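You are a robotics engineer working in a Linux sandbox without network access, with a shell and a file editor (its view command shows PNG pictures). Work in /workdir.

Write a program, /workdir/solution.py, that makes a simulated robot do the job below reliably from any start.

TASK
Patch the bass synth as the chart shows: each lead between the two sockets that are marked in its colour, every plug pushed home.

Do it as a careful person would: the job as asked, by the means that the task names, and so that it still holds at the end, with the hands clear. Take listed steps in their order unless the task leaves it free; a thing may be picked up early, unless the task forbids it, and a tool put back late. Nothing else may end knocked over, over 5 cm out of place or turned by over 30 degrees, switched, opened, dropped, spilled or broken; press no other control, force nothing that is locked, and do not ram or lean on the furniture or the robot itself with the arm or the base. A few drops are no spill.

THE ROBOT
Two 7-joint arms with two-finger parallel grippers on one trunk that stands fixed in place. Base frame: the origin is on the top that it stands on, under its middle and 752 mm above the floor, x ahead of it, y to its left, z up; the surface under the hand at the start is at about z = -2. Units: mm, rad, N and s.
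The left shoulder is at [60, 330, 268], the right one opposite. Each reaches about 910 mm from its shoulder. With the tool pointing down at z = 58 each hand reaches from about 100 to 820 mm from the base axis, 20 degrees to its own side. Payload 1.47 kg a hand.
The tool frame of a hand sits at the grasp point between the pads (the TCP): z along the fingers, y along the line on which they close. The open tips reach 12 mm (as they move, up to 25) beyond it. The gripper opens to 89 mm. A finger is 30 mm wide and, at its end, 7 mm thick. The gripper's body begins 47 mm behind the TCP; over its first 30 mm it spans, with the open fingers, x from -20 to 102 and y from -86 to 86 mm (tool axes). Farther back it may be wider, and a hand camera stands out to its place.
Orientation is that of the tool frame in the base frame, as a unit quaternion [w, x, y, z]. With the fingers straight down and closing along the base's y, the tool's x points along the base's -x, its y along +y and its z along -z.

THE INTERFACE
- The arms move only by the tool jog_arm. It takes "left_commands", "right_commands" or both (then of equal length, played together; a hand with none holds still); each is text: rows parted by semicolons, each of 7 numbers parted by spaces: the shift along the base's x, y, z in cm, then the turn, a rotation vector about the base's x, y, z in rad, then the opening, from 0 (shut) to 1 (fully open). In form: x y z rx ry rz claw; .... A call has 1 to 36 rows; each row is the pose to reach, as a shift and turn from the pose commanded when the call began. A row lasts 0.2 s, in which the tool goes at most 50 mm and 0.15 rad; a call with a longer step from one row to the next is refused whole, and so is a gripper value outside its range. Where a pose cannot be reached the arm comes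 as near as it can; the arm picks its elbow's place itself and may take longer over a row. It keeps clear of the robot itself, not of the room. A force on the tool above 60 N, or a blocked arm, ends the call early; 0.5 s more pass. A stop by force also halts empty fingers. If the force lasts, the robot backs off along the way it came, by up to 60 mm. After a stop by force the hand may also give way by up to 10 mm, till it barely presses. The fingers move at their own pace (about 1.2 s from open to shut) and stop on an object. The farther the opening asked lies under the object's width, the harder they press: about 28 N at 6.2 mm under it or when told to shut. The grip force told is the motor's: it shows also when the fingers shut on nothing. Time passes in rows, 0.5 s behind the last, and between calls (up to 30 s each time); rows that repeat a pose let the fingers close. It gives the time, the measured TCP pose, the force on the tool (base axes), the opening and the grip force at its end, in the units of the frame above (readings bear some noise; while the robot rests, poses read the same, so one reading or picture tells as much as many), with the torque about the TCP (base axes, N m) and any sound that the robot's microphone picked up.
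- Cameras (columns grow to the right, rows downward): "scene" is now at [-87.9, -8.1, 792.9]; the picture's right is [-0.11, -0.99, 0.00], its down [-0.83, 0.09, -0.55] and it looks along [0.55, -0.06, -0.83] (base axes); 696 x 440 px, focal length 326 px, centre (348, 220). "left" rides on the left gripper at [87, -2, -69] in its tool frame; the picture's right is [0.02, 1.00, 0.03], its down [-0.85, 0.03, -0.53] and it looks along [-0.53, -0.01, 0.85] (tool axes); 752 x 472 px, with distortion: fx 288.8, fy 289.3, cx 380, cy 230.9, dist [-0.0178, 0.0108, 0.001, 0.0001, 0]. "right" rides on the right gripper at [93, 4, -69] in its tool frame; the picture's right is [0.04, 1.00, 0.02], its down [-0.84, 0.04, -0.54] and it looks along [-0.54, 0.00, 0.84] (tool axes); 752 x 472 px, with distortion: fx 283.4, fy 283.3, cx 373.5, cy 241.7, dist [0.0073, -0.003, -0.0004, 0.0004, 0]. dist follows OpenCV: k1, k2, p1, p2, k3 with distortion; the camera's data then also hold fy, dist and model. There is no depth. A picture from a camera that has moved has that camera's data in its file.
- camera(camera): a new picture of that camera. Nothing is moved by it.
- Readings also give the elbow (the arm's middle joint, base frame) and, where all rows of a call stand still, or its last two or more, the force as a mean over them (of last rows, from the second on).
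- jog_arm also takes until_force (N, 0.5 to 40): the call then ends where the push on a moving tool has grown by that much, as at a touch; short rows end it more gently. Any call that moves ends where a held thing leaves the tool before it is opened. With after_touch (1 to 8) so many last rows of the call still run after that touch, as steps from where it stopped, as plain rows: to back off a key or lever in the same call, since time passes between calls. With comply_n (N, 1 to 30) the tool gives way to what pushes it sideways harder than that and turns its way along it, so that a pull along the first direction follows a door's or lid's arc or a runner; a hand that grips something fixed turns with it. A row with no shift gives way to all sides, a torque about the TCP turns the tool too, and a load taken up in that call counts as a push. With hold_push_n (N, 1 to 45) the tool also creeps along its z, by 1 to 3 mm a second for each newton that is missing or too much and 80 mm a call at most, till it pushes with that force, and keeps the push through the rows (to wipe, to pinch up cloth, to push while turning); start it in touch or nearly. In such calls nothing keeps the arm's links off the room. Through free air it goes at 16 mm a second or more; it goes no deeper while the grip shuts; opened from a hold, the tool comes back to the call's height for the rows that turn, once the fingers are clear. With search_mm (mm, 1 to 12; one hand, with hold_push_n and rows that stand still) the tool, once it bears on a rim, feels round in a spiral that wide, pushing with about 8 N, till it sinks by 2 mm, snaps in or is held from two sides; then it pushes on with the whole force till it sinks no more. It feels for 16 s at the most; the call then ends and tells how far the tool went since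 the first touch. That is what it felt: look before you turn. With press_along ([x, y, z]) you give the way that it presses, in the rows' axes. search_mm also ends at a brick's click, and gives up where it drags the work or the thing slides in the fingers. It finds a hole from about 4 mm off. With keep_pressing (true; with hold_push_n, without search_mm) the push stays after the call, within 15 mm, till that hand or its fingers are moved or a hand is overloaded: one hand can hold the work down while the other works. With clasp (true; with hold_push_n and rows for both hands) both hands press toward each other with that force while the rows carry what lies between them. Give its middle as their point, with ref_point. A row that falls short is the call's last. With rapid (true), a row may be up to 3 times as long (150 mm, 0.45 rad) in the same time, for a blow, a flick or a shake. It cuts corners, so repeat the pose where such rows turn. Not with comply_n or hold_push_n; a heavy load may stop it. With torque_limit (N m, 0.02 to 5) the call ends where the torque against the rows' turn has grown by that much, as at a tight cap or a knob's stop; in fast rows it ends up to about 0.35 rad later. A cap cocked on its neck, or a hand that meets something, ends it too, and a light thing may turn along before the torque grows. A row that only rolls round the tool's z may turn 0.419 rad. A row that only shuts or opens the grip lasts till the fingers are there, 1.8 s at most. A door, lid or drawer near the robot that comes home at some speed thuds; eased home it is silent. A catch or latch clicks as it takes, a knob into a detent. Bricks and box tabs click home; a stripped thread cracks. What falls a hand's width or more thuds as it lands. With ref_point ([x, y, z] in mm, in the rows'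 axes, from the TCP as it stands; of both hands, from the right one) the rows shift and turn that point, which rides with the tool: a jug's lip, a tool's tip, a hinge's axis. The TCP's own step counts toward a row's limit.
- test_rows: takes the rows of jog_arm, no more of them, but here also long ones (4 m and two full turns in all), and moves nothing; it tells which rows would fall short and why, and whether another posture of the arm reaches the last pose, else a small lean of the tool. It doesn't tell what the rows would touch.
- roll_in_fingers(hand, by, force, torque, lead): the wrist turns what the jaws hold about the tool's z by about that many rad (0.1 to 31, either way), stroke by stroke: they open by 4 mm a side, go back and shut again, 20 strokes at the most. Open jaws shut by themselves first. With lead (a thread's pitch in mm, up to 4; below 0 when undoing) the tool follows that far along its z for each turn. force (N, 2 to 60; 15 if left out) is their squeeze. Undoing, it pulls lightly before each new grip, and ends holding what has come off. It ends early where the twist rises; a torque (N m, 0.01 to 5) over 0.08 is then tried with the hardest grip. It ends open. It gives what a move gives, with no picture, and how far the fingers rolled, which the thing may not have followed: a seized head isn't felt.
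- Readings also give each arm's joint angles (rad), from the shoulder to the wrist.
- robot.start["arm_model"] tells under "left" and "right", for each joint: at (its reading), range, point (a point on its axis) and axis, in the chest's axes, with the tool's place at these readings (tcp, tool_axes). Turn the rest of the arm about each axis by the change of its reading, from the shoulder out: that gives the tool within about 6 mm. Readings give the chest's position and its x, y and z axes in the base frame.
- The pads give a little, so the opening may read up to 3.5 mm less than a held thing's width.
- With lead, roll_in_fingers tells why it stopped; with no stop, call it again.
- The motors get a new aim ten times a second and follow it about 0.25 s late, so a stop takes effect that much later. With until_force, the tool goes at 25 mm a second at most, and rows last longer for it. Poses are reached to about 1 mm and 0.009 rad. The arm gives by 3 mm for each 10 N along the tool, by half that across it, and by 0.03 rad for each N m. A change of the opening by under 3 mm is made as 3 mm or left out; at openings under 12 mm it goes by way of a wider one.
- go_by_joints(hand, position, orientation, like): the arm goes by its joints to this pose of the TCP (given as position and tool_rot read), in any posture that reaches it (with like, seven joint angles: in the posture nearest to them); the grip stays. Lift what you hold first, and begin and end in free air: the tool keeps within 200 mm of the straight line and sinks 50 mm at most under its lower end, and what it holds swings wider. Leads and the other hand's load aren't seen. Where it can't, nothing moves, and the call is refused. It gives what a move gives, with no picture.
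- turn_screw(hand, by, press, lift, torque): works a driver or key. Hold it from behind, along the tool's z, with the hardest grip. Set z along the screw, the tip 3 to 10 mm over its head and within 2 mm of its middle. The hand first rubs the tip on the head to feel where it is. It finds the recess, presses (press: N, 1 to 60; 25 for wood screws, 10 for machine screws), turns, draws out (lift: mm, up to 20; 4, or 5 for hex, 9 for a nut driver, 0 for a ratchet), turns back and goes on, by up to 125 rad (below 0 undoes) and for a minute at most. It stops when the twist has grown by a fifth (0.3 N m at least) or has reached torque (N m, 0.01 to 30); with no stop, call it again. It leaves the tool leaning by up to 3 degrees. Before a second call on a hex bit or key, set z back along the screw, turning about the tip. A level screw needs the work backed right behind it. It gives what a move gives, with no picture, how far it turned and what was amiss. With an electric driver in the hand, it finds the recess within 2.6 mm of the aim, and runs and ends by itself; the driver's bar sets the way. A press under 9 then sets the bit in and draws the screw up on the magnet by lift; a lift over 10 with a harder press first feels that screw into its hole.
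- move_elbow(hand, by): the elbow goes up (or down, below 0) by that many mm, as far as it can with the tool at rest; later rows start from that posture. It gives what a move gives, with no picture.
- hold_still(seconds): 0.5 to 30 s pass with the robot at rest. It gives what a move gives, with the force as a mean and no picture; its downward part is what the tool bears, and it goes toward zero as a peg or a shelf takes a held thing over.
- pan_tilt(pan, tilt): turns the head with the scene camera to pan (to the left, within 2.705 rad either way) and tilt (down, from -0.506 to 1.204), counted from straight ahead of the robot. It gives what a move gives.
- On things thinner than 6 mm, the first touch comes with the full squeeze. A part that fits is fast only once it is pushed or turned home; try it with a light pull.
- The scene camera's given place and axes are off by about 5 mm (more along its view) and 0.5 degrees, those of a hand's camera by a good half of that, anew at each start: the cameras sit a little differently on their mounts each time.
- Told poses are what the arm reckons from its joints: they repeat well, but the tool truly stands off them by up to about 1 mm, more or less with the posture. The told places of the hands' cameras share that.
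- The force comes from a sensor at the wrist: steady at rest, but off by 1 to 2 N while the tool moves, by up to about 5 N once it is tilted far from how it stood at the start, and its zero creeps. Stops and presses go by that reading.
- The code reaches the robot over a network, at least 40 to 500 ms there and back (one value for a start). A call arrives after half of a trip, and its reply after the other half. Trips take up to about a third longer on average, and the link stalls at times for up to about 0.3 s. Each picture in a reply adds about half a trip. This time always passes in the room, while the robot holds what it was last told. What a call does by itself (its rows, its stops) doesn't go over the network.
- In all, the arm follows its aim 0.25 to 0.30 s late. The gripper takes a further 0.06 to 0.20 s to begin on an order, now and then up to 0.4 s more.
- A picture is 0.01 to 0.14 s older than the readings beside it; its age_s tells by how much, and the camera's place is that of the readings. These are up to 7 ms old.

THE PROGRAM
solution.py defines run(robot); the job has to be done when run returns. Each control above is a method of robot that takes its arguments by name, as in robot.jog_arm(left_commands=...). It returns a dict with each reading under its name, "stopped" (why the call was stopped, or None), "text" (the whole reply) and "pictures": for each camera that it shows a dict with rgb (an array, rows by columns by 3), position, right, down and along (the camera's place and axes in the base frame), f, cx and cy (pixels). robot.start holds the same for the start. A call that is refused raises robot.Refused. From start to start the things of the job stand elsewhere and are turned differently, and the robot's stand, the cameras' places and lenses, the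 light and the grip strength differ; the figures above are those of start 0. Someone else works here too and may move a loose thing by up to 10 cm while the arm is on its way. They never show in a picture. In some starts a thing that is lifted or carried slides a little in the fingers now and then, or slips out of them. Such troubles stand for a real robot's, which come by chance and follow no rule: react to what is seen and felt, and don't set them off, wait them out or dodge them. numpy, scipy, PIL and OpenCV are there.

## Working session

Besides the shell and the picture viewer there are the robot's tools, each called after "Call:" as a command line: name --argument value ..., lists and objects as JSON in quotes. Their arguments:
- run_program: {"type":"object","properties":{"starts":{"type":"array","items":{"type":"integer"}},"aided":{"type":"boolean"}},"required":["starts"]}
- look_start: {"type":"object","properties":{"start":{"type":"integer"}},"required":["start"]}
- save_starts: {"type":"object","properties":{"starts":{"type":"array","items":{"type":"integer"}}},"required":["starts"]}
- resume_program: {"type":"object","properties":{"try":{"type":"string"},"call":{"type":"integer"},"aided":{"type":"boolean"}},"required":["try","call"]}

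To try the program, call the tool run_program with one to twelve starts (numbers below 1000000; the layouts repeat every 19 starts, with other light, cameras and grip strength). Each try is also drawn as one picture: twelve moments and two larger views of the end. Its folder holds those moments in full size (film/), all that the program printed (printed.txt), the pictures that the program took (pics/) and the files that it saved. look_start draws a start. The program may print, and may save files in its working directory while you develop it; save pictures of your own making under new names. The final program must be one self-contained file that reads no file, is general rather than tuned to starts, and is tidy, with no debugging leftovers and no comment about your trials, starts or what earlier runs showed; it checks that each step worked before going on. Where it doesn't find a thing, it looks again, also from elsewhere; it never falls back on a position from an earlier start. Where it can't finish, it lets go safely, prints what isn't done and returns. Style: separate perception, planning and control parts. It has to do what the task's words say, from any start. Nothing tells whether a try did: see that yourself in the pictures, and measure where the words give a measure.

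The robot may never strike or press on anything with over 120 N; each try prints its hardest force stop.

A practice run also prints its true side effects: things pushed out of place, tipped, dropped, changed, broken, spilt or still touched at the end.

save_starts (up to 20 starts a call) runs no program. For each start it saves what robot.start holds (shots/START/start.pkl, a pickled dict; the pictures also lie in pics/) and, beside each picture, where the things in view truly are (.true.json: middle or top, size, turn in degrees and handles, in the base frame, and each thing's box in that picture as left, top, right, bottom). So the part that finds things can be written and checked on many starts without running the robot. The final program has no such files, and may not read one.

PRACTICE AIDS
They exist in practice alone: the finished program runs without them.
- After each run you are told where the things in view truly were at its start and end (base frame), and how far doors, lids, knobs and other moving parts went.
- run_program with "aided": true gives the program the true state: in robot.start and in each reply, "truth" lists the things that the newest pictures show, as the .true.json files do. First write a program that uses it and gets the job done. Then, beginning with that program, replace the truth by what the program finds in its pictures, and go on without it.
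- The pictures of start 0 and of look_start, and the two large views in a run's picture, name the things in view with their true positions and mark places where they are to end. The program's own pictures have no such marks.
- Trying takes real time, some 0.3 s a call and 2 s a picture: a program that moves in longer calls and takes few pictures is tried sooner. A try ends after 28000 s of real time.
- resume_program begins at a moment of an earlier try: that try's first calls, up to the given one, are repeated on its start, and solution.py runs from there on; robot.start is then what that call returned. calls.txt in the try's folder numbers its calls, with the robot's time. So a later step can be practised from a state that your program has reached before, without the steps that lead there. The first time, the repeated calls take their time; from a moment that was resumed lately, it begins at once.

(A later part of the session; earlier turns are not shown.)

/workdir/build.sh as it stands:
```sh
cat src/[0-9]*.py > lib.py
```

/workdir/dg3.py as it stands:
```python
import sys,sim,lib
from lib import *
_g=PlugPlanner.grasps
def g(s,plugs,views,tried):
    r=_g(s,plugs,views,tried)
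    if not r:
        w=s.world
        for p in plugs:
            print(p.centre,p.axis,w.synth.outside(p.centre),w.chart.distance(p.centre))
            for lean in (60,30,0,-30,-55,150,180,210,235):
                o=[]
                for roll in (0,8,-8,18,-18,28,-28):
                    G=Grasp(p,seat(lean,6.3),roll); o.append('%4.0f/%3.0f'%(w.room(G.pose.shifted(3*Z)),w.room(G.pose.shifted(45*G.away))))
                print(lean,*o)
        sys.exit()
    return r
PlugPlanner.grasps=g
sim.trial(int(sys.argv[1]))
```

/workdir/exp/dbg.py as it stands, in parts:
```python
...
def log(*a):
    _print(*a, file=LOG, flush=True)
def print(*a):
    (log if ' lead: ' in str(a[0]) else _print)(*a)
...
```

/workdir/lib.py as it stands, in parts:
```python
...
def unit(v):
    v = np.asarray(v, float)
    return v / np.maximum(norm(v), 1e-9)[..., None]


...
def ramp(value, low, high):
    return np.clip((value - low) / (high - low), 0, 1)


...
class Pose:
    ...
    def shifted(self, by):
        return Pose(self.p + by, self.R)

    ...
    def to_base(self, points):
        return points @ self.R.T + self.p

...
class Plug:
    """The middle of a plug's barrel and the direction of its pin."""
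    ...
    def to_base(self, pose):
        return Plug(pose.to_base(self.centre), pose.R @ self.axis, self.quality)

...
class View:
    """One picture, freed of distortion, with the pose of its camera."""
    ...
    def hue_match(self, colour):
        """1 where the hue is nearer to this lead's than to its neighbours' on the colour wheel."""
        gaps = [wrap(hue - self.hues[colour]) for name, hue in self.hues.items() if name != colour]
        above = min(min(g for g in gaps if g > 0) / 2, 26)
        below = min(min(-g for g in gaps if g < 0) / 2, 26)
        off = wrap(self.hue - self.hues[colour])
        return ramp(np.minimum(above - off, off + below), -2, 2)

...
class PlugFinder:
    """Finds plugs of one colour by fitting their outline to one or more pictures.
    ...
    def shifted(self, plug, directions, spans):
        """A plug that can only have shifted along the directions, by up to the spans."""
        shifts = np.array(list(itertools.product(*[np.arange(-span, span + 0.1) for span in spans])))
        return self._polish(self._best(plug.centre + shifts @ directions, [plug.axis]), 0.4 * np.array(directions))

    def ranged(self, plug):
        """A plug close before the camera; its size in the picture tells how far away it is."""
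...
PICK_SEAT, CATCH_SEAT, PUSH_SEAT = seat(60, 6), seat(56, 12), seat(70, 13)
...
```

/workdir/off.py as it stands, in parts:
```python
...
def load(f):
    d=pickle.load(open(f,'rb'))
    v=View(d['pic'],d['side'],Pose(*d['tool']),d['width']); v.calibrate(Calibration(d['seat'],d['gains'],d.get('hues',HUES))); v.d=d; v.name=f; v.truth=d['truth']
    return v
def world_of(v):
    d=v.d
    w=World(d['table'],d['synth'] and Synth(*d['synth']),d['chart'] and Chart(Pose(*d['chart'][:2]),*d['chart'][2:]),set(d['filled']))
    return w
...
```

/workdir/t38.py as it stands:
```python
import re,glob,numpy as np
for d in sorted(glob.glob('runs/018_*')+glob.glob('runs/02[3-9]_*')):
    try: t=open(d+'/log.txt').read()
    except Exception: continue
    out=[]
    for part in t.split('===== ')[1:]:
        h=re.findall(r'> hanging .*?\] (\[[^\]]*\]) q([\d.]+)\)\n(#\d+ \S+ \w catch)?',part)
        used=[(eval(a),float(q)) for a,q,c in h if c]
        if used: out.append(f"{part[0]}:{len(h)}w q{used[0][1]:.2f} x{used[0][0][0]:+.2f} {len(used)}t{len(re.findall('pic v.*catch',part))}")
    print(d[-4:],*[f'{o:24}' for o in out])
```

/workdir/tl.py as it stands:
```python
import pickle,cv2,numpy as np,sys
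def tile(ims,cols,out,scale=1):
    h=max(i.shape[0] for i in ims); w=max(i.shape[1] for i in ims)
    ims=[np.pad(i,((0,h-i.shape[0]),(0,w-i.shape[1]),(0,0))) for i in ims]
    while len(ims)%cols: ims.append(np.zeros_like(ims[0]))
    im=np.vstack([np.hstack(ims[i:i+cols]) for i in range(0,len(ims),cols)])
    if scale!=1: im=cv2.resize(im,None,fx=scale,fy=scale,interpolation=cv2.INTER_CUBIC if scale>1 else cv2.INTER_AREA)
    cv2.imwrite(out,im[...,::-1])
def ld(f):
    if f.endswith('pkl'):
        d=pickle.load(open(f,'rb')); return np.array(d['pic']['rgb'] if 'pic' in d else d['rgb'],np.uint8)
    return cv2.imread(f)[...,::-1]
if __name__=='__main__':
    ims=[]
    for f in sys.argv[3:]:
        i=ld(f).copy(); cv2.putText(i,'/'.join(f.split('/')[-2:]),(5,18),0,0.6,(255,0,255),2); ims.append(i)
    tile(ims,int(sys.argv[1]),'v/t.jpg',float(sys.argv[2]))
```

```bash
cd /workdir && sh build.sh && timeout 500 python3 dg3.py 55; cat sim.py; python3 t38.py; cat exp/dbg.py; ls exp; cat exp/e0.py exp/e9.py
```

```text
[323.6 220.2   5.3] [ 0.4 -0.9 -0. ] 81.42191272168085 24.565829936883016
60    2/ 14   -1/  6    4/ 19   -3/ -2    3/ 26   -3/-11    1/ 32
30   -5/  2   -5/ -4   -4/ 14   -7/-10   -1/ 26   -6/ -7    1/ 32
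0   -7/ -6   -7/ -8   -6/ 11  -13/-13   -1/ 22  -13/-14   -1/ 29
-30  -23/ -5  -22/ -8  -26/ -6  -19/-10  -30/ -7  -18/-13  -31/ -6
-55  -42/-35  -45/-33  -38/-38  -49/-31  -39/-41  -53/-29  -41/-45
150   -5/  2   -5/ -4   -4/ 14   -7/-10   -1/ 26   -9/-11    1/ 32
180   -7/ -6   -7/ -8   -6/ 11  -10/-11   -1/ 22  -13/-14   -1/ 29
210   -6/  2   -7/ -8   -5/ 19   -8/-10   -1/ 26  -11/-12   -1/ 28
235  -25/ -2  -26/ -7  -27/ -5  -26/ -7  -31/ -7  -24/ -8  -31/ -4
[284.3 209.9   5.3] [ 0.1 -1.  -0. ] 91.09819035844345 28.59805361510944
60   -4/ -3   -4/  1   -4/ -6   -5/ -6   -4/ -1   -2/ -2   -4/  4
30   -7/ -7   -6/ -4   -7/ -7  -10/-12   -7/ -7  -11/-13   -6/ -3
0  -10/-10  -13/-13   -7/ -9  -12/-14   -6/ -6  -13/-14   -6/ -6
-30  -11/-10  -13/-13   -9/-10  -13/-14   -8/ -5  -11/-13   -8/  4
-55  -13/-10  -15/-12  -15/ -9  -17/-14  -17/ -9  -18/-12  -18/ -7
150   -7/ -7   -6/ -4   -7/ -7   -6/ -8   -7/ -7   -6/ -9   -6/ -3
180  -10/-10  -11/-13   -7/ -9  -12/-14   -6/ -6  -10/-12   -6/ -6
210  -11/-10  -12/-13   -9/-10  -14/-14   -8/ -5  -12/-14   -8/  4
235   -9/-10  -10/-12   -9/ -9  -10/-13   -9/ -9  -11/-14  -16/ -7
"""Kinematic dry run of the whole job with true positions in place of perception."""
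import os; os.environ['OMP_NUM_THREADS']=os.environ['OPENBLAS_NUM_THREADS']='1'
from off import *
import lib, traceback, resource
D=pickle.load(open('v/worlds.pkl','rb')); W=worlds()
VERB=os.environ.get('V')
def jac(K,q):
    p,R,pts,ax=K.forward(q[None]); return p[0],R[0],np.concatenate([np.cross(ax[0],p[0]-pts[0])/300,ax[0]],1).T
class Sim:
    class Refused(Exception): pass
    def __init__(s,k,world):
        s.start=start_of(k); s.w=world; s.notes={}; s.calls=0; s.time=0
        chest=Pose(np.array(s.start["chest position"]),np.eye(3))
        s.K={a:Kinematics(s.start['arm_model'][a],chest) for a in SIDES}
        s.q={a:np.array(s.start[a+'_joint angles']) for a in SIDES}; s.aim={a:s.pose(a) for a in SIDES}; s.width={a:89. for a in SIDES}; s.tag=''
    def pose(s,a): p,R,_=jac(s.K[a],s.q[a]); return Pose(p,R)
    def reply(s,text=''):
        r=dict(text=text,stopped=None); s.calls+=1; s.time+=1
        for a in SIDES:
            P=s.pose(a); x,y,z,w=Rotation.from_matrix(P.R).as_quat()
            r.update({a+'_position':P.p,a+'_tool_rot':[w,x,y,z],a+'_joint angles':s.q[a].copy(),a+'_force':[0,0,0],a+'_moment':[0,0,0],a+'_gripper_width':s.width[a]})
        if VERB: print('  ',s.tag,s.who(4),*[f'{a[0]} {r[a+"_position"].round()} {s.q[a]}' for a in s.moved],text)
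        return r
    def who(s,n=1):
        return '<'.join([f.name for f in traceback.extract_stack()[::-1] if f.filename.endswith('lib.py') and f.name not in (('jog','move','ease','_call','<genexpr>')+(('glide','swing','travel') if n==1 else ()))][:n])
    def note(s,key,v,lim):
        if v<lim and v<s.notes.get((s.tag,key),(1e9,))[0]: s.notes[s.tag,key]=(v,s.who())
    def check(s,moved):
        L={a:s.K[a].links(s.q[a][None])[0] for a in SIDES}; P={a:s.pose(a) for a in SIDES}; r=Kinematics.LINK_RADII
        H={a:P[a].to_base(HAND_OUTLINE) for a in SIDES}; R=np.r_[r,np.zeros(len(HAND_OUTLINE[::3]))]
        A,B=(np.r_[L[a],H[a][::3]] for a in SIDES)
        s.note('arms',(norm(A[:,None]-B)-R[:,None]-R).min(),10)
        for a in moved:
            d=s.w.chart.distance(L[a])-12-r; s.note('housing',d[-4:].min(),float(os.environ.get('H',-6)))
            s.note('link',(s.w.distance(L[a])-r)[:-4].min(),0)
            h=P[a].to_base(HAND_SURFACE[::5]); s.note('hand',min(replace(s.w,filled=set()).distance(h).min(),h[:,2].min()-s.w.table+6),0)
            if s.who() in('park','dangle','hand_over','find_loose_plug','watch','catch','inspect'): s.note('cords',replace(s.w,table=-99).headroom(h).min(),-15)
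            arm=s.arms[a]
            if arm.held:
                if a in s.prev: s.wind[a]+=np.degrees(rotvec(P[a].R@s.prev[a].T))[2]
                s.prev[a]=P[a].R
                teth=s.w.tether(s.lead.empty_sockets()[0]) if s.lead.empty_sockets() else None; tied=arm.other.held or teth
                if not tied: s.wind[a]=0
                s.note('wind',-abs(s.wind[a]),-130)
                if arm.other.held: s.note('taut',CORD*s.w.scale+60-norm(P['left'].p-P['right'].p),0)
                elif tied: s.note('tether',0.9*CORD*s.w.scale-norm(P[a].p-teth[0]),-10)
            else: s.prev.pop(a,0); s.wind[a]=0
    def jog_arm(s,until_force=None,**k):
        rows={a:np.array([[float(x) for x in r.split()] for r in k[a+'_commands'].split(';')]) for a in SIDES if a+'_commands' in k}
        base=dict(s.aim); text=''; s.moved=list(rows)
        for i in range(len(rows[s.moved[0]])):
            for a in rows:
                r=rows[a][i]; g=Pose(base[a].p+10*r[:3],Rotation.from_rotvec(r[3:6]).as_matrix()@base[a].R); q=s.q[a]; K=s.K[a]
                s.time+=max(.2,norm(g.p-s.aim[a].p)/25*bool(until_force))/len(rows)
                for _ in range(12):
                    p,R,J=jac(K,q); e=np.r_[(g.p-p)/300,rotvec(g.R@R.T)]
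                    if norm(e)<3e-4: break
                    st=J.T@np.linalg.solve(J@J.T+1e-3*np.eye(6),e); free=~((q+st>K.high-.03)|(q+st<K.low+.03))
                    if not free.all(): J=J*free; st=J.T@np.linalg.solve(J@J.T+1e-2*np.eye(6),e)
                    q=np.clip(q+st/max(1,abs(st).max()/.2),K.low+.03,K.high-.03)
                s.q[a]=q; s.aim[a]=g; s.width[a]=max(r[6]*89,14*s.w.scale)
                if norm(e)>.02: text='out of reach'; s.note('reach',-norm(e)*300,0)
            if i%2==0 or i==len(rows[a])-1: s.check(rows)
            if text:
                s.aim={a:s.pose(a) for a in SIDES}; break
        return s.reply(text)
    def go_by_joints(s,hand,position,orientation,like):
        w,x,y,z=orientation; g=Pose(np.array(position),Rotation.from_quat([x,y,z,w]).as_matrix()); q=np.array(like); s.moved=[hand]
        for _ in range(8):
            p,R,J=jac(s.K[hand],q); q=q+J.T@np.linalg.solve(J@J.T+1e-3*np.eye(6),np.r_[(g.p-p)/300,rotvec(g.R@R.T)])
        s.time+=abs(q-s.q[hand]).max()
        for x in np.linspace(s.q[hand],q,2+int(abs(q-s.q[hand]).max()/.15)): s.q[hand]=x; s.check([hand])
        s.aim[hand]=s.pose(hand); return s.reply()
class Finder:
    def __init__(s,*a,**k): pass
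    def lying(s): return list(S.plugs[S.lead.colour])
    def again(s,p): return p
    def hanging(s,spot):
        if not hasattr(S,'hang') or norm(S.hang[0]-spot)>0: S.hang=(spot,Plug(spot+rng.normal(0,[9,9,12])+[6,0,3],unit(rng.normal(0,[.05,.05,0])-Z),.9))
        return S.hang[1]
    def ranged(s,p): return replace(p,quality=.9)
    def shifted(s,p,*a): return replace(p,quality=.9)
class NoView:
    camera=Pose(np.zeros(3),np.eye(3))
lib.PlugFinder=Finder; lib.finger_room=lambda v,p:(28,0.); Arm.look=lambda s:NoView
Handling.follow_synth=lambda s,*v:True; lib.shows_bare=lambda *a:False
def push_home(s,arm,socket,facing):
    arm.move(hand_on(s.world.synth.upright(socket,0),arm.planner.push_seat(arm.q,socket,facing),facing)); s.world.home.add(socket)
Handling.push_home=push_home; Handling.gap_under=lambda s,v,k:0.
def feel(s,arm,t):
    arm.move(t)
    if rng.random()<FAIL: raise Setback('(forced)')
Handling.feel_for_hole=feel
Handling.sink=staticmethod(lambda arm,m,h:arm.move(arm.pose.shifted((h-arm.pose.p[2])*Z)))
_watch=Handling.watch
def watch(s,*a):
    if rng.random()<FAIL: raise Setback('(forced)')
    return _watch(s,*a)
Handling.watch=watch
Arm.press=lambda s,h,f,st:s.move(s.pose.shifted((max(h-s.pose.p[2],-10))*Z))
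_let=Handling.let_go
def let_go(s,arm):
    if S.who()=='set_down':
        p=arm.held.to_base(arm.pose); S.plugs[s.colour]=[Plug(np.r_[p.centre[:2],s.world.table+7*s.world.scale],heading(azimuth(p.axis)+rng.normal(0,8)),.95)]; S.note('setdown',-1,0)
    _let(s,arm)
Handling.let_go=let_go
FAIL=float(os.environ.get('F',0))
def trial(n):
    global S,rng
    k=n%19; rng=np.random.default_rng(n); w=replace(W[k],filled=set(),home=set(),loose={}); P=dict(D[k]['plugs'])
    P['purple']=[(o+np.mean([x[0] for x in P['orange']],0)-np.mean([x[0] for x in P['blue']],0),a) for o,a in P['orange']]
    T=turn(Z,rng.normal(0,4)*(n>18)); sh=rng.normal(0,[12,20,0])*(n>18); o=w.synth.origin
    w.synth=Synth(o+sh,azimuth(T@heading(w.synth.yaw)),w.scale)
    S=Sim(k,w); S.prev={}; S.wind={a:0 for a in SIDES}
    S.plugs={c:[Plug(np.r_[(o+sh+T@(p-o))[:2],w.table+7*w.scale],heading(azimuth(T@a)+rng.normal(0,8)*(n>18)),rng.uniform(.85,.97)) for p,a in v] for c,v in P.items()}
    w.loose={c:np.array([p.centre-t*p.axis for p in v for t in range(-30,190,10)]) for c,v in S.plugs.items()}
    arms=both_arms(S,w); S.arms={a.side:a for a in arms}; out=[]
    lib.print=lambda x:out.append(x.replace(' lead: ',':')+'@'+[f.name for f in traceback.extract_tb(sys.exc_info()[2]) if f.name!='travel'][-1]) if 'forced' not in x else None
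    leads=[Lead(arms,w,None,c) for c in patching_order(w.chart.patch)]; S.lead=leads[0]
    t=time.time()
    for a in sorted(arms,key=lambda a:-a.sign*a.pose.p[1]): a.park()
    for S.lead in leads:
        S.tag=S.lead.colour[0]; S.lead.patch()
    S.tag='end'; inspect(arms,w,leads)
    for a in arms: a.park()
    print(n,'OK' if all(l.done for l in leads) else 'FAILED',f'{S.calls}c {S.time:.0f}s cpu{time.time()-t:.0f} {resource.getrusage(0).ru_maxrss//1024}MB',*[f'{t}:{key}={v:.0f}@{who}' for (t,key),(v,who) in S.notes.items()],*[f'[{x}]x{out.count(x)}' for x in dict.fromkeys(out)],flush=True)
if __name__=='__main__':
    for n in map(int,sys.argv[1:]): trial(n)
t381 y:9w q0.92 x-0.10 2t6    p:2w q0.93 x+0.06 1t2    g:2w q0.95 x-0.00 1t2    o:2w q0.92 x+0.03 1t2    b:2w q0.94 x+0.05 1t2    r:2w q0.95 x-0.04 1t2   
t386 y:2w q0.88 x-0.09 1t3    p:2w q0.94 x+0.06 1t2    g:2w q0.92 x+0.06 1t3    o:2w q0.93 x+0.02 1t2    b:2w q0.93 x+0.05 1t2    r:2w q0.94 x-0.06 1t2   
t387 y:2w q0.95 x-0.03 1t2    p:2w q0.94 x+0.05 1t2    g:2w q0.95 x-0.07 1t2    o:2w q0.94 x+0.05 1t2    b:2w q0.93 x+0.05 1t2    r:2w q0.95 x-0.04 1t2   
t388 y:9w q0.91 x-0.11 2t5    p:2w q0.92 x+0.04 1t2    g:2w q0.95 x+0.03 1t2    o:2w q0.87 x-0.01 1t2    b:2w q0.91 x+0.04 1t2    r:2w q0.96 x-0.04 1t2   
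t389 y:6w q0.93 x-0.12 2t6    p:2w q0.94 x+0.07 1t2    g:2w q0.94 x+0.05 1t2    o:2w q0.91 x+0.01 1t2    b:2w q0.94 x+0.08 1t2    r:2w q0.95 x+0.01 1t2   
t391 y:7w q0.91 x-0.10 2t6    p:2w q0.92 x+0.08 1t3    g:2w q0.96 x-0.07 1t4    o:2w q0.89 x+0.00 1t2    b:2w q0.93 x+0.06 1t2    r:8w q0.96 x-0.11 2t6   
t392 y:2w q0.94 x-0.10 1t4    p:2w q0.96 x+0.04 1t2    g:2w q0.95 x+0.02 1t2    o:2w q0.95 x+0.04 1t2    b:2w q0.95 x+0.07 1t2    r:2w q0.95 x-0.00 1t2   
t393 y:2w q0.88 x-0.09 1t2    p:2w q0.93 x+0.08 1t2    g:2w q0.93 x+0.04 1t2    o:2w q0.94 x+0.03 1t2    b:2w q0.95 x+0.07 1t2    r:2w q0.92 x-0.07 1t4   
t396
t398 y:2w q0.93 x-0.07 1t2    p:2w q0.92 x+0.05 1t2    g:2w q0.94 x+0.04 1t2    o:2w q0.91 x+0.04 1t2    b:3w q0.90 x+0.03 1t2    r:2w q0.95 x-0.04 1t2   
2014 y:2w q0.86 x-0.09 1t2    p:2w q0.96 x+0.07 1t2    g:2w q0.95 x+0.09 1t2    o:2w q0.93 x+0.02 1t2    b:2w q0.95 x+0.06 1t2    r:2w q0.92 x-0.06 1t2   
2016 y:2w q0.91 x-0.07 1t2    p:2w q0.93 x+0.09 1t2    g:2w q0.90 x-0.05 1t2    o:2w q0.93 x+0.01 1t2    b:2w q0.92 x+0.04 1t2    r:2w q0.93 x-0.05 1t2   
2017 y:2w q0.83 x-0.10 1t3    p:2w q0.94 x+0.07 1t2    g:2w q0.93 x+0.05 1t2    o:2w q0.90 x+0.06 1t2    b:2w q0.94 x+0.05 1t2    r:3w q0.94 x-0.10 1t3   
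2018 y:2w q0.92 x-0.02 1t2    p:2w q0.94 x+0.09 1t2    g:2w q0.94 x+0.02 1t2    o:2w q0.91 x+0.05 1t2    b:2w q0.95 x+0.05 1t2    r:2w q0.96 x-0.10 1t4   
2019 y:2w q0.90 x-0.10 1t3    p:2w q0.95 x+0.10 1t2    g:2w q0.92 x+0.02 1t2    o:2w q0.94 x+0.06 1t2    b:2w q0.93 x+0.14 1t2    r:2w q0.93 x+0.00 1t2   
2024 y:2w q0.93 x-0.10 1t4    p:2w q0.96 x+0.09 1t2    g:2w q0.96 x-0.05 1t2    o:3w q0.95 x+0.04 1t2    b:4w q0.93 x+0.06 1t2    r:2w q0.96 x-0.08 1t2   
2028 y:2w q0.83 x-0.07 1t2    p:2w q0.95 x+0.06 1t2    g:9w q0.85 x-0.08 2t8    o:2w q0.94 x+0.02 1t2    b:2w q0.96 x+0.03 1t2    r:2w q0.89 x-0.04 1t2   
2029 y:33w q0.77 x-0.15 6t19  p:3w q0.94 x+0.02 1t2    g:17w q0.91 x-0.10 3t10  o:2w q0.89 x+0.03 1t2    b:3w q0.93 x+0.05 1t2    r:18w q0.89 x-0.13 3t9  
2030 y:2w q0.89 x-0.09 1t2    p:2w q0.95 x+0.08 1t2    g:2w q0.89 x+0.05 1t3    o:2w q0.95 x+0.03 1t2    b:2w q0.96 x+0.05 1t2    r:3w q0.92 x-0.05 1t2   
2031 y:2w q0.94 x-0.02 1t2    p:2w q0.95 x+0.08 1t2    g:2w q0.93 x-0.02 1t2    o:2w q0.92 x+0.04 1t2    b:2w q0.91 x+0.07 1t2    r:2w q0.96 x-0.07 1t2   


# ---- development instrumentation (not part of the final program)
import pickle, time, sys, traceback
np.set_printoptions(suppress=True, precision=1, linewidth=200)
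LOG = open("log.txt", "w")
_print = print
def log(*a):
    _print(*a, file=LOG, flush=True)
def print(*a):
    (log if ' lead: ' in str(a[0]) else _print)(*a)
CALLS = [0]; LIB = run.__code__.co_firstlineno + 14
class Spy:
    def __init__(s, robot):
        s._r = robot; s.start = robot.start; s.Refused = robot.Refused
    def __getattr__(s, name):
        def call(**k):
            CALLS[0] += 1
            who = '<'.join([f.name for f in traceback.extract_stack()[-2:-8:-1] if f.name not in ('jog', 'move', 'ease', '_call', '<genexpr>', 'after', 'plug_in', 'wrapped', 'next_step', 'patch', 'run') and f.lineno < LIB][:3])
            how = {a: b for a, b in k.items() if a not in ('left_commands', 'right_commands', 'hand', 'position', 'orientation', 'like', 'press_along')}
            try:
                r = getattr(s._r, name)(**k)
            except s.Refused as e:
                log(f'#{CALLS[0]}', who, 'REFUSED', e, np.array(k.get('position', [])), np.round(k.get('like', []), 2).tolist()); raise
            side = k.get('hand') or next((a[:-9] for a in k if a.endswith('_commands')), 'right'); oth = 'left' if side == 'right' else 'right'
            Spy.time = r.get('time_s', getattr(Spy, 'time', 0))
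            if name != 'camera':
                extra = [l.replace("; the commanded pose now lies on the row's line, as far along as the tool got", '').replace('the force on the tool changed by as much as was asked', 'FORCE')[:170] for l in r['text'].split('\n') if not l.startswith(('left_', 'right_', 'chest', 'head', 'time_s', 'left joints', 'right joints', 'truth', 'stops so far'))]
                q = np.array(r[side + '_joint angles'])
                log(f'#{CALLS[0]}', r['time_s'], side[0], who, r[side + '_position'], 'F', r[side + '_force'], 'w', r[side + '_gripper_width'], *(('q', q) if 'travel' in who else ()), *(('M', r[side + '_moment']) if 'rise' in who or 'sink' in who or r['stopped'] else ()), *(('other', r[oth + '_position'], r[oth + '_force']) if oth + '_commands' in k or norm(np.array(r[oth + '_force'])) > 2.5 else ()),
                    'dq %.2f' % abs(q - k['like']).max() if 'like' in k else '', how or '', extra or '')
            else:
                Spy.last = r
            return r
        return call
_look = Arm.look
def look(self):
    v = _look(self); w = self.planner.world
    who = [f.name for f in traceback.extract_stack()[:-1] if f.name[0] != '<'][-1]
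    v.name = f'v{CALLS[0]:04d}_{who}'
    pickle.dump(dict(pic=Spy.last['pictures'][self.side], side=self.side, tool=(self.pose.p, self.pose.R), width=self.width, seat=self.calibration.seat, gains=self.calibration.gains, hues=self.calibration.hues,
                     synth=w.synth and (w.synth.origin, w.synth.yaw, w.synth.scale), table=w.table, filled=set(w.filled), time=Spy.time, q=self.q, held=self.held and (self.held.centre, self.held.axis),
                     chart=w.chart and (w.chart.frame.p, w.chart.frame.R, w.chart.pitch, w.chart.patch), truth=Spy.last.get('truth')), open(v.name + '.pkl', 'wb'))
    log('   pic', v.name, Spy.time)
    return v
Arm.look = look
def show(x):
    if isinstance(x, Plug): return 'Plug(%s %s q%.2f)' % (x.centre, np.round(x.axis, 2).tolist(), x.quality)
    if isinstance(x, Synth): return 'Synth(%s %.1f)' % (x.origin, x.yaw)
    if isinstance(x, Grasp): return 'Grasp(%s lean %.0f roll %d)' % (show(x.plug), np.degrees(np.arctan2(x.held.axis[2], x.held.axis[0])), x.roll)
    if isinstance(x, Course): return 'Course(cost %.1f %s q %s z %s)' % (x.cost, show(x.detail), x.first, x.poses[0].R[:, 2])
    if isinstance(x, (list, tuple)): return '[' + ' '.join(map(show, x)) + ']' if len(x) < 5 else f'<{len(x)}>'
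    if isinstance(x, (float, np.floating)): return '%.2f' % x
    if isinstance(x, (View, Pose)) or callable(x): return ''
    if isinstance(x, Arm): return x.side
    return str(x)
def trace(cls, name, args=False):
    f = getattr(cls, name, None)
    if f is None: return
    def wrapped(self, *a, **k):
        try: r = f(self, *a, **k)
        except Setback as e:
            log('   !!', name, e)
            if name == 'next_step': scene(self.arms[0].robot, 'setback')
            raise
        if name != 'next_step': log('   >', name, *(map(show, a) if args else ()), '=', show(r))
        return r
    setattr(cls, name, wrapped)
for n in ('lying', 'again', 'hanging'): trace(PlugFinder, n, n == 'hanging')
_shifted = PlugFinder.shifted
def shifted(self, plug, d, sp):
    r = _shifted(self, plug, d, sp); log('   > shifted', np.array(d) @ (r.centre - plug.centre), 'q%.2f' % r.quality); return r
PlugFinder.shifted = shifted
trace(PanelPrint, 'locate'); trace(Arm, 'travel'); trace(Handling, 'gap_under', True); trace(Lead, 'next_step')
_patch = Lead.patch
def patch(self):
    log('=====', self.colour); return _patch(self)
Lead.patch = patch
def scene(robot, tag):
    r = robot.camera(camera='scene'); cv2.imwrite(f'v{CALLS[0]:04d}_{tag}_scene.png', np.array(r['pictures']['scene']['rgb'], np.uint8)[..., ::-1])
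_ease = Arm.ease
def ease(self, *a, **k):
    ok = _ease(self, *a, **k)
    if not ok:
        text = self.text
        for a in (self, self.other):
            if not a.parked: a.look()
        scene(self.robot, 'ease'); self.text = text
    return ok
Arm.ease = ease
_run = run
def run(robot):
    t = time.time()
    try: _run(Spy(robot))
    except Exception: log(traceback.format_exc()); print(traceback.format_exc()[-400:])
    print('real %.0f s, cpu %.0f s, %d MB' % (time.time() - t, time.process_time(), __import__('resource').getrusage(0).ru_maxrss // 1024))
cam.py
dbg.py
e0.py
e1.py
e10.py
e2.py
e3.py
e4.py
e5.py
e6.py
e7.py
e8.py
e9.py
lib0.py

Lead.SETBACKS=6
_p7=Lead.patch
def after(self):
    if getattr(self,'once',0): return
    self.once=1
    _p7(self)
    scene(self.arms[0].robot,'after')
Lead.patch=after
```

```bash
cd /workdir && cat off.py && cat > t40.py <<'E'
import os; os.environ['OMP_NUM_THREADS']=os.environ['OPENBLAS_NUM_THREADS']='1'
from off import *
old=View.cover
def new(self, colour):
    tint = (self.chroma * self.hue_match(colour) * ramp(self.saturation, 0.15, 0.35)).astype(np.float32)
    window = np.ones((5, 5), np.uint8)
    vivid = ramp(cv2.dilate(self.saturation * (tint > 25), window), 0.42, 0.55)
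    top=np.maximum(cv2.dilate(tint, window), .8*cv2.dilate(tint, np.ones((15,15),np.uint8)))
    return vivid * ramp(tint / np.maximum(top, 40), 0.15, 0.75)
rows={}
for d in sorted(glob.glob('runs/023_*')):
    L=open(d+'/log.txt').read().split('\n')
    for i,l in enumerate(L):
        if l.startswith('====='): c=l.split()[1]
        if ' pic v' in l and any(k in l for k in('catch','insert','hand_over','take_hold')):
            v=load(f'{d}/{l.split()[1]}.pkl'); w=world_of(v); D=pickle.load(open(f'{d}/{l.split()[1]}.pkl','rb'))
            h=D['held']; kind=l.split()[1][6:]; out=[]
            for f in (old,new):
                View.cover=f
                p=(Plug(*h) if h else CATCH_SEAT if kind=='catch' else PUSH_SEAT).to_base(v.tool); F=PlugFinder([v],c,w,bool(h))
                out.append((F.ranged(p) if kind=='catch' else F.shifted(p,[p.axis,v.tool.R[:,1]],[12,3])))
            s=unit(p.centre-v.camera.p) if kind=='catch' else p.axis
            rows.setdefault((kind,bool(h),c),[]).append([(out[1].centre-out[0].centre)@s,out[0].quality,out[1].quality])
np.set_printoptions(precision=2,suppress=True)
for k in sorted(rows): a=np.array(rows[k]); print(*k,'med',np.median(a,0),'min',a.min(0),'max %.1f'%a[:,0].max())
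E
timeout 570 python3 t40.py
```

```text
import pickle,glob,sys,time,subprocess
import os
if not os.environ.get('NOBUILD'): subprocess.run('sh build.sh',shell=True)
from lib import *
from tl import tile
np.set_printoptions(suppress=True, precision=1, linewidth=200)
def load(f):
    d=pickle.load(open(f,'rb'))
    v=View(d['pic'],d['side'],Pose(*d['tool']),d['width']); v.calibrate(Calibration(d['seat'],d['gains'],d.get('hues',HUES))); v.d=d; v.name=f; v.truth=d['truth']
    return v
def world_of(v):
    d=v.d
    w=World(d['table'],d['synth'] and Synth(*d['synth']),d['chart'] and Chart(Pose(*d['chart'][:2]),*d['chart'][2:]),set(d['filled']))
    return w
def start_of(k): return pickle.load(open(f'shots/{k}/start.pkl','rb'))
class Fake:
    class Refused(Exception): pass
    def __init__(s,k): s.start=start_of(k)
import json
def true_plugs(truth,scale=None):
    out=[]
    for t in truth or []:
        if 'plug' in t['name']:
            s=scale or t['size'][2]/70
            a=heading(t['yaw']-90.) if t.get('tilt',0)>80 else -Z
            out.append((t['name'].split()[0],Plug(np.array(t['centre'])-9*s*a,a),t.get('tilt',0)))
    return out
def start_truth(k): return json.load(open(f'shots/{k}/pics/000_scene.true.json'))['things']
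def run_views(d,pat='*'):
    fs=sorted(glob.glob(f'{d}/v*.pkl')); cal={}; w=None
    for f in fs:
        if 'view_' in f: continue
        x=pickle.load(open(f,'rb'))
        cal.setdefault(x['side'],Calibration(x['seat'],x['gains']))
        if w is None: w=world_of(load(f))
        if len(cal)==2: break
    vs=[load(f) for f in sorted(glob.glob(f'{d}/v{pat}.pkl'))]
    vs=[v for v in vs if v.side in cal]
    for v in vs: v.calibrate(cal[v.side])
    return vs,w
def draw(v,plugs,s=1,col=(255,0,255),im=None):
    im=v.rgb.copy() if im is None else im
    for p in plugs:
        n=unit(np.cross(p.axis,p.centre-v.camera.p))
        P=p.centre+s*np.array([t*p.axis+l*n for t,l in ((14,0),(44,0),(14,0),(14,7),(-14,7),(-26,0),(-14,-7),(14,-7),(14,0))])
        cv2.polylines(im,[(v.pixel(P)*16).round().astype(np.int32)],False,col,1,cv2.LINE_AA,4)
    return im
def crop(im,px,r=40,z=3):
    x,y=np.round(px).astype(int); im=np.pad(im,((r,r),(r,r),(0,0))); x=np.clip(x,0,im.shape[1]-2*r); y=np.clip(y,0,im.shape[0]-2*r)
    return cv2.resize(im[y:y+2*r,x:x+2*r],None,fx=z,fy=z,interpolation=cv2.INTER_CUBIC)
def grey(l): return np.repeat((np.clip(l,0,1)*255).astype(np.uint8)[...,None],3,2)
def worlds():
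    import os
    if os.path.exists('v/worlds.pkl'): D=pickle.load(open('v/worlds.pkl','rb'))
    else:
        D={}
        for d in sorted(glob.glob('runs/01[12]_*')):
            f=sorted(glob.glob(d+'/v*_run.pkl'))
            if f:
                x=pickle.load(open(f[0],'rb')); D[int(d.split('start')[1])]={k:x[k] for k in ('table','synth','chart','filled')}
        pickle.dump(D,open('v/worlds.pkl','wb'))
    class V: pass
    out={}
    for k in sorted(D):
        v=V(); v.d=D[k]; out[k]=world_of(v)
    return out
def fake_arms(k,w):
    arms=both_arms(Fake(k),w)
    for a in arms:
        pose=Pose(np.array([320.,480*a.sign,340]),attitude(0,0))
        q,ok=a.kinematics.solve([pose]*6,np.array(a.kinematics.seeds(pose,(0,))))
        a.q,a.pose=q[ok][0],pose
    return arms
catch False blue med [0. 1. 1.] min [-0.16  0.99  0.99] max 0.1
catch False green med [0. 1. 1.] min [-0.04  0.99  0.99] max 0.3
catch False orange med [-0.04  0.98  0.99] min [-1.24  0.92  0.94] max 0.1
catch False purple med [0. 1. 1.] min [0. 1. 1.] max 0.4
catch False red med [0. 1. 1.] min [-0.04  0.99  0.99] max 0.6
catch False yellow med [0.14 0.98 0.99] min [-0.18  0.92  0.94] max 0.5
catch True blue med [0.   0.97 0.97] min [-0.13  0.96  0.95] max 0.2
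catch True green med [-0.    0.95  0.95] min [-0.51  0.89  0.83] max 0.4
catch True orange med [-0.09  0.9   0.93] min [-0.5   0.7   0.78] max 0.0
catch True purple med [0.02 0.97 0.96] min [-0.22  0.89  0.89] max 0.4
catch True red med [-0.04  0.95  0.96] min [-0.29  0.9   0.91] max 0.2
catch True yellow med [-0.08  0.93  0.94] min [-0.31  0.89  0.9 ] max 0.6
hand_over True blue med [0.   0.95 0.94] min [-0.01  0.81  0.81] max 0.0
hand_over True green med [0.   0.94 0.94] min [-0.03  0.86  0.85] max 0.1
hand_over True orange med [0.   0.93 0.95] min [-0.09  0.81  0.82] max 0.1
hand_over True purple med [0.   0.92 0.93] min [-0.02  0.86  0.86] max 0.1
hand_over True red med [0.03 0.95 0.96] min [-0.01  0.92  0.93] max 0.1
hand_over True yellow med [-0.    0.94  0.94] min [-0.05  0.82  0.83] max 0.0
insert True blue med [-0.01  0.96  0.94] min [-0.07  0.85  0.82] max 0.0
insert True green med [-0.    0.93  0.92] min [-0.09  0.81  0.81] max 0.0
insert True orange med [-0.02  0.94  0.96] min [-0.12  0.87  0.88] max 0.0
insert True purple med [0.   0.96 0.95] min [-0.11  0.86  0.85] max 0.0
insert True red med [-0.    0.94  0.94] min [-0.09  0.88  0.88] max 0.0
insert True yellow med [-0.03  0.93  0.93] min [-0.14  0.87  0.89] max 0.0
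take_hold False blue med [-0.    0.99  0.98] min [-0.09  0.73  0.72] max 0.0
take_hold False green med [-0.    0.99  0.98] min [-0.06  0.95  0.93] max 0.1
take_hold False orange med [0.   0.99 0.99] min [-0.07  0.89  0.95] max 0.0
take_hold False purple med [0.   0.99 0.99] min [-0.05  0.96  0.94] max 0.1
take_hold False red med [0.   0.99 0.99] min [-0.14  0.98  0.97] max 0.1
take_hold False yellow med [-0.    0.99  0.99] min [-0.09  0.95  0.97] max 0.0
```

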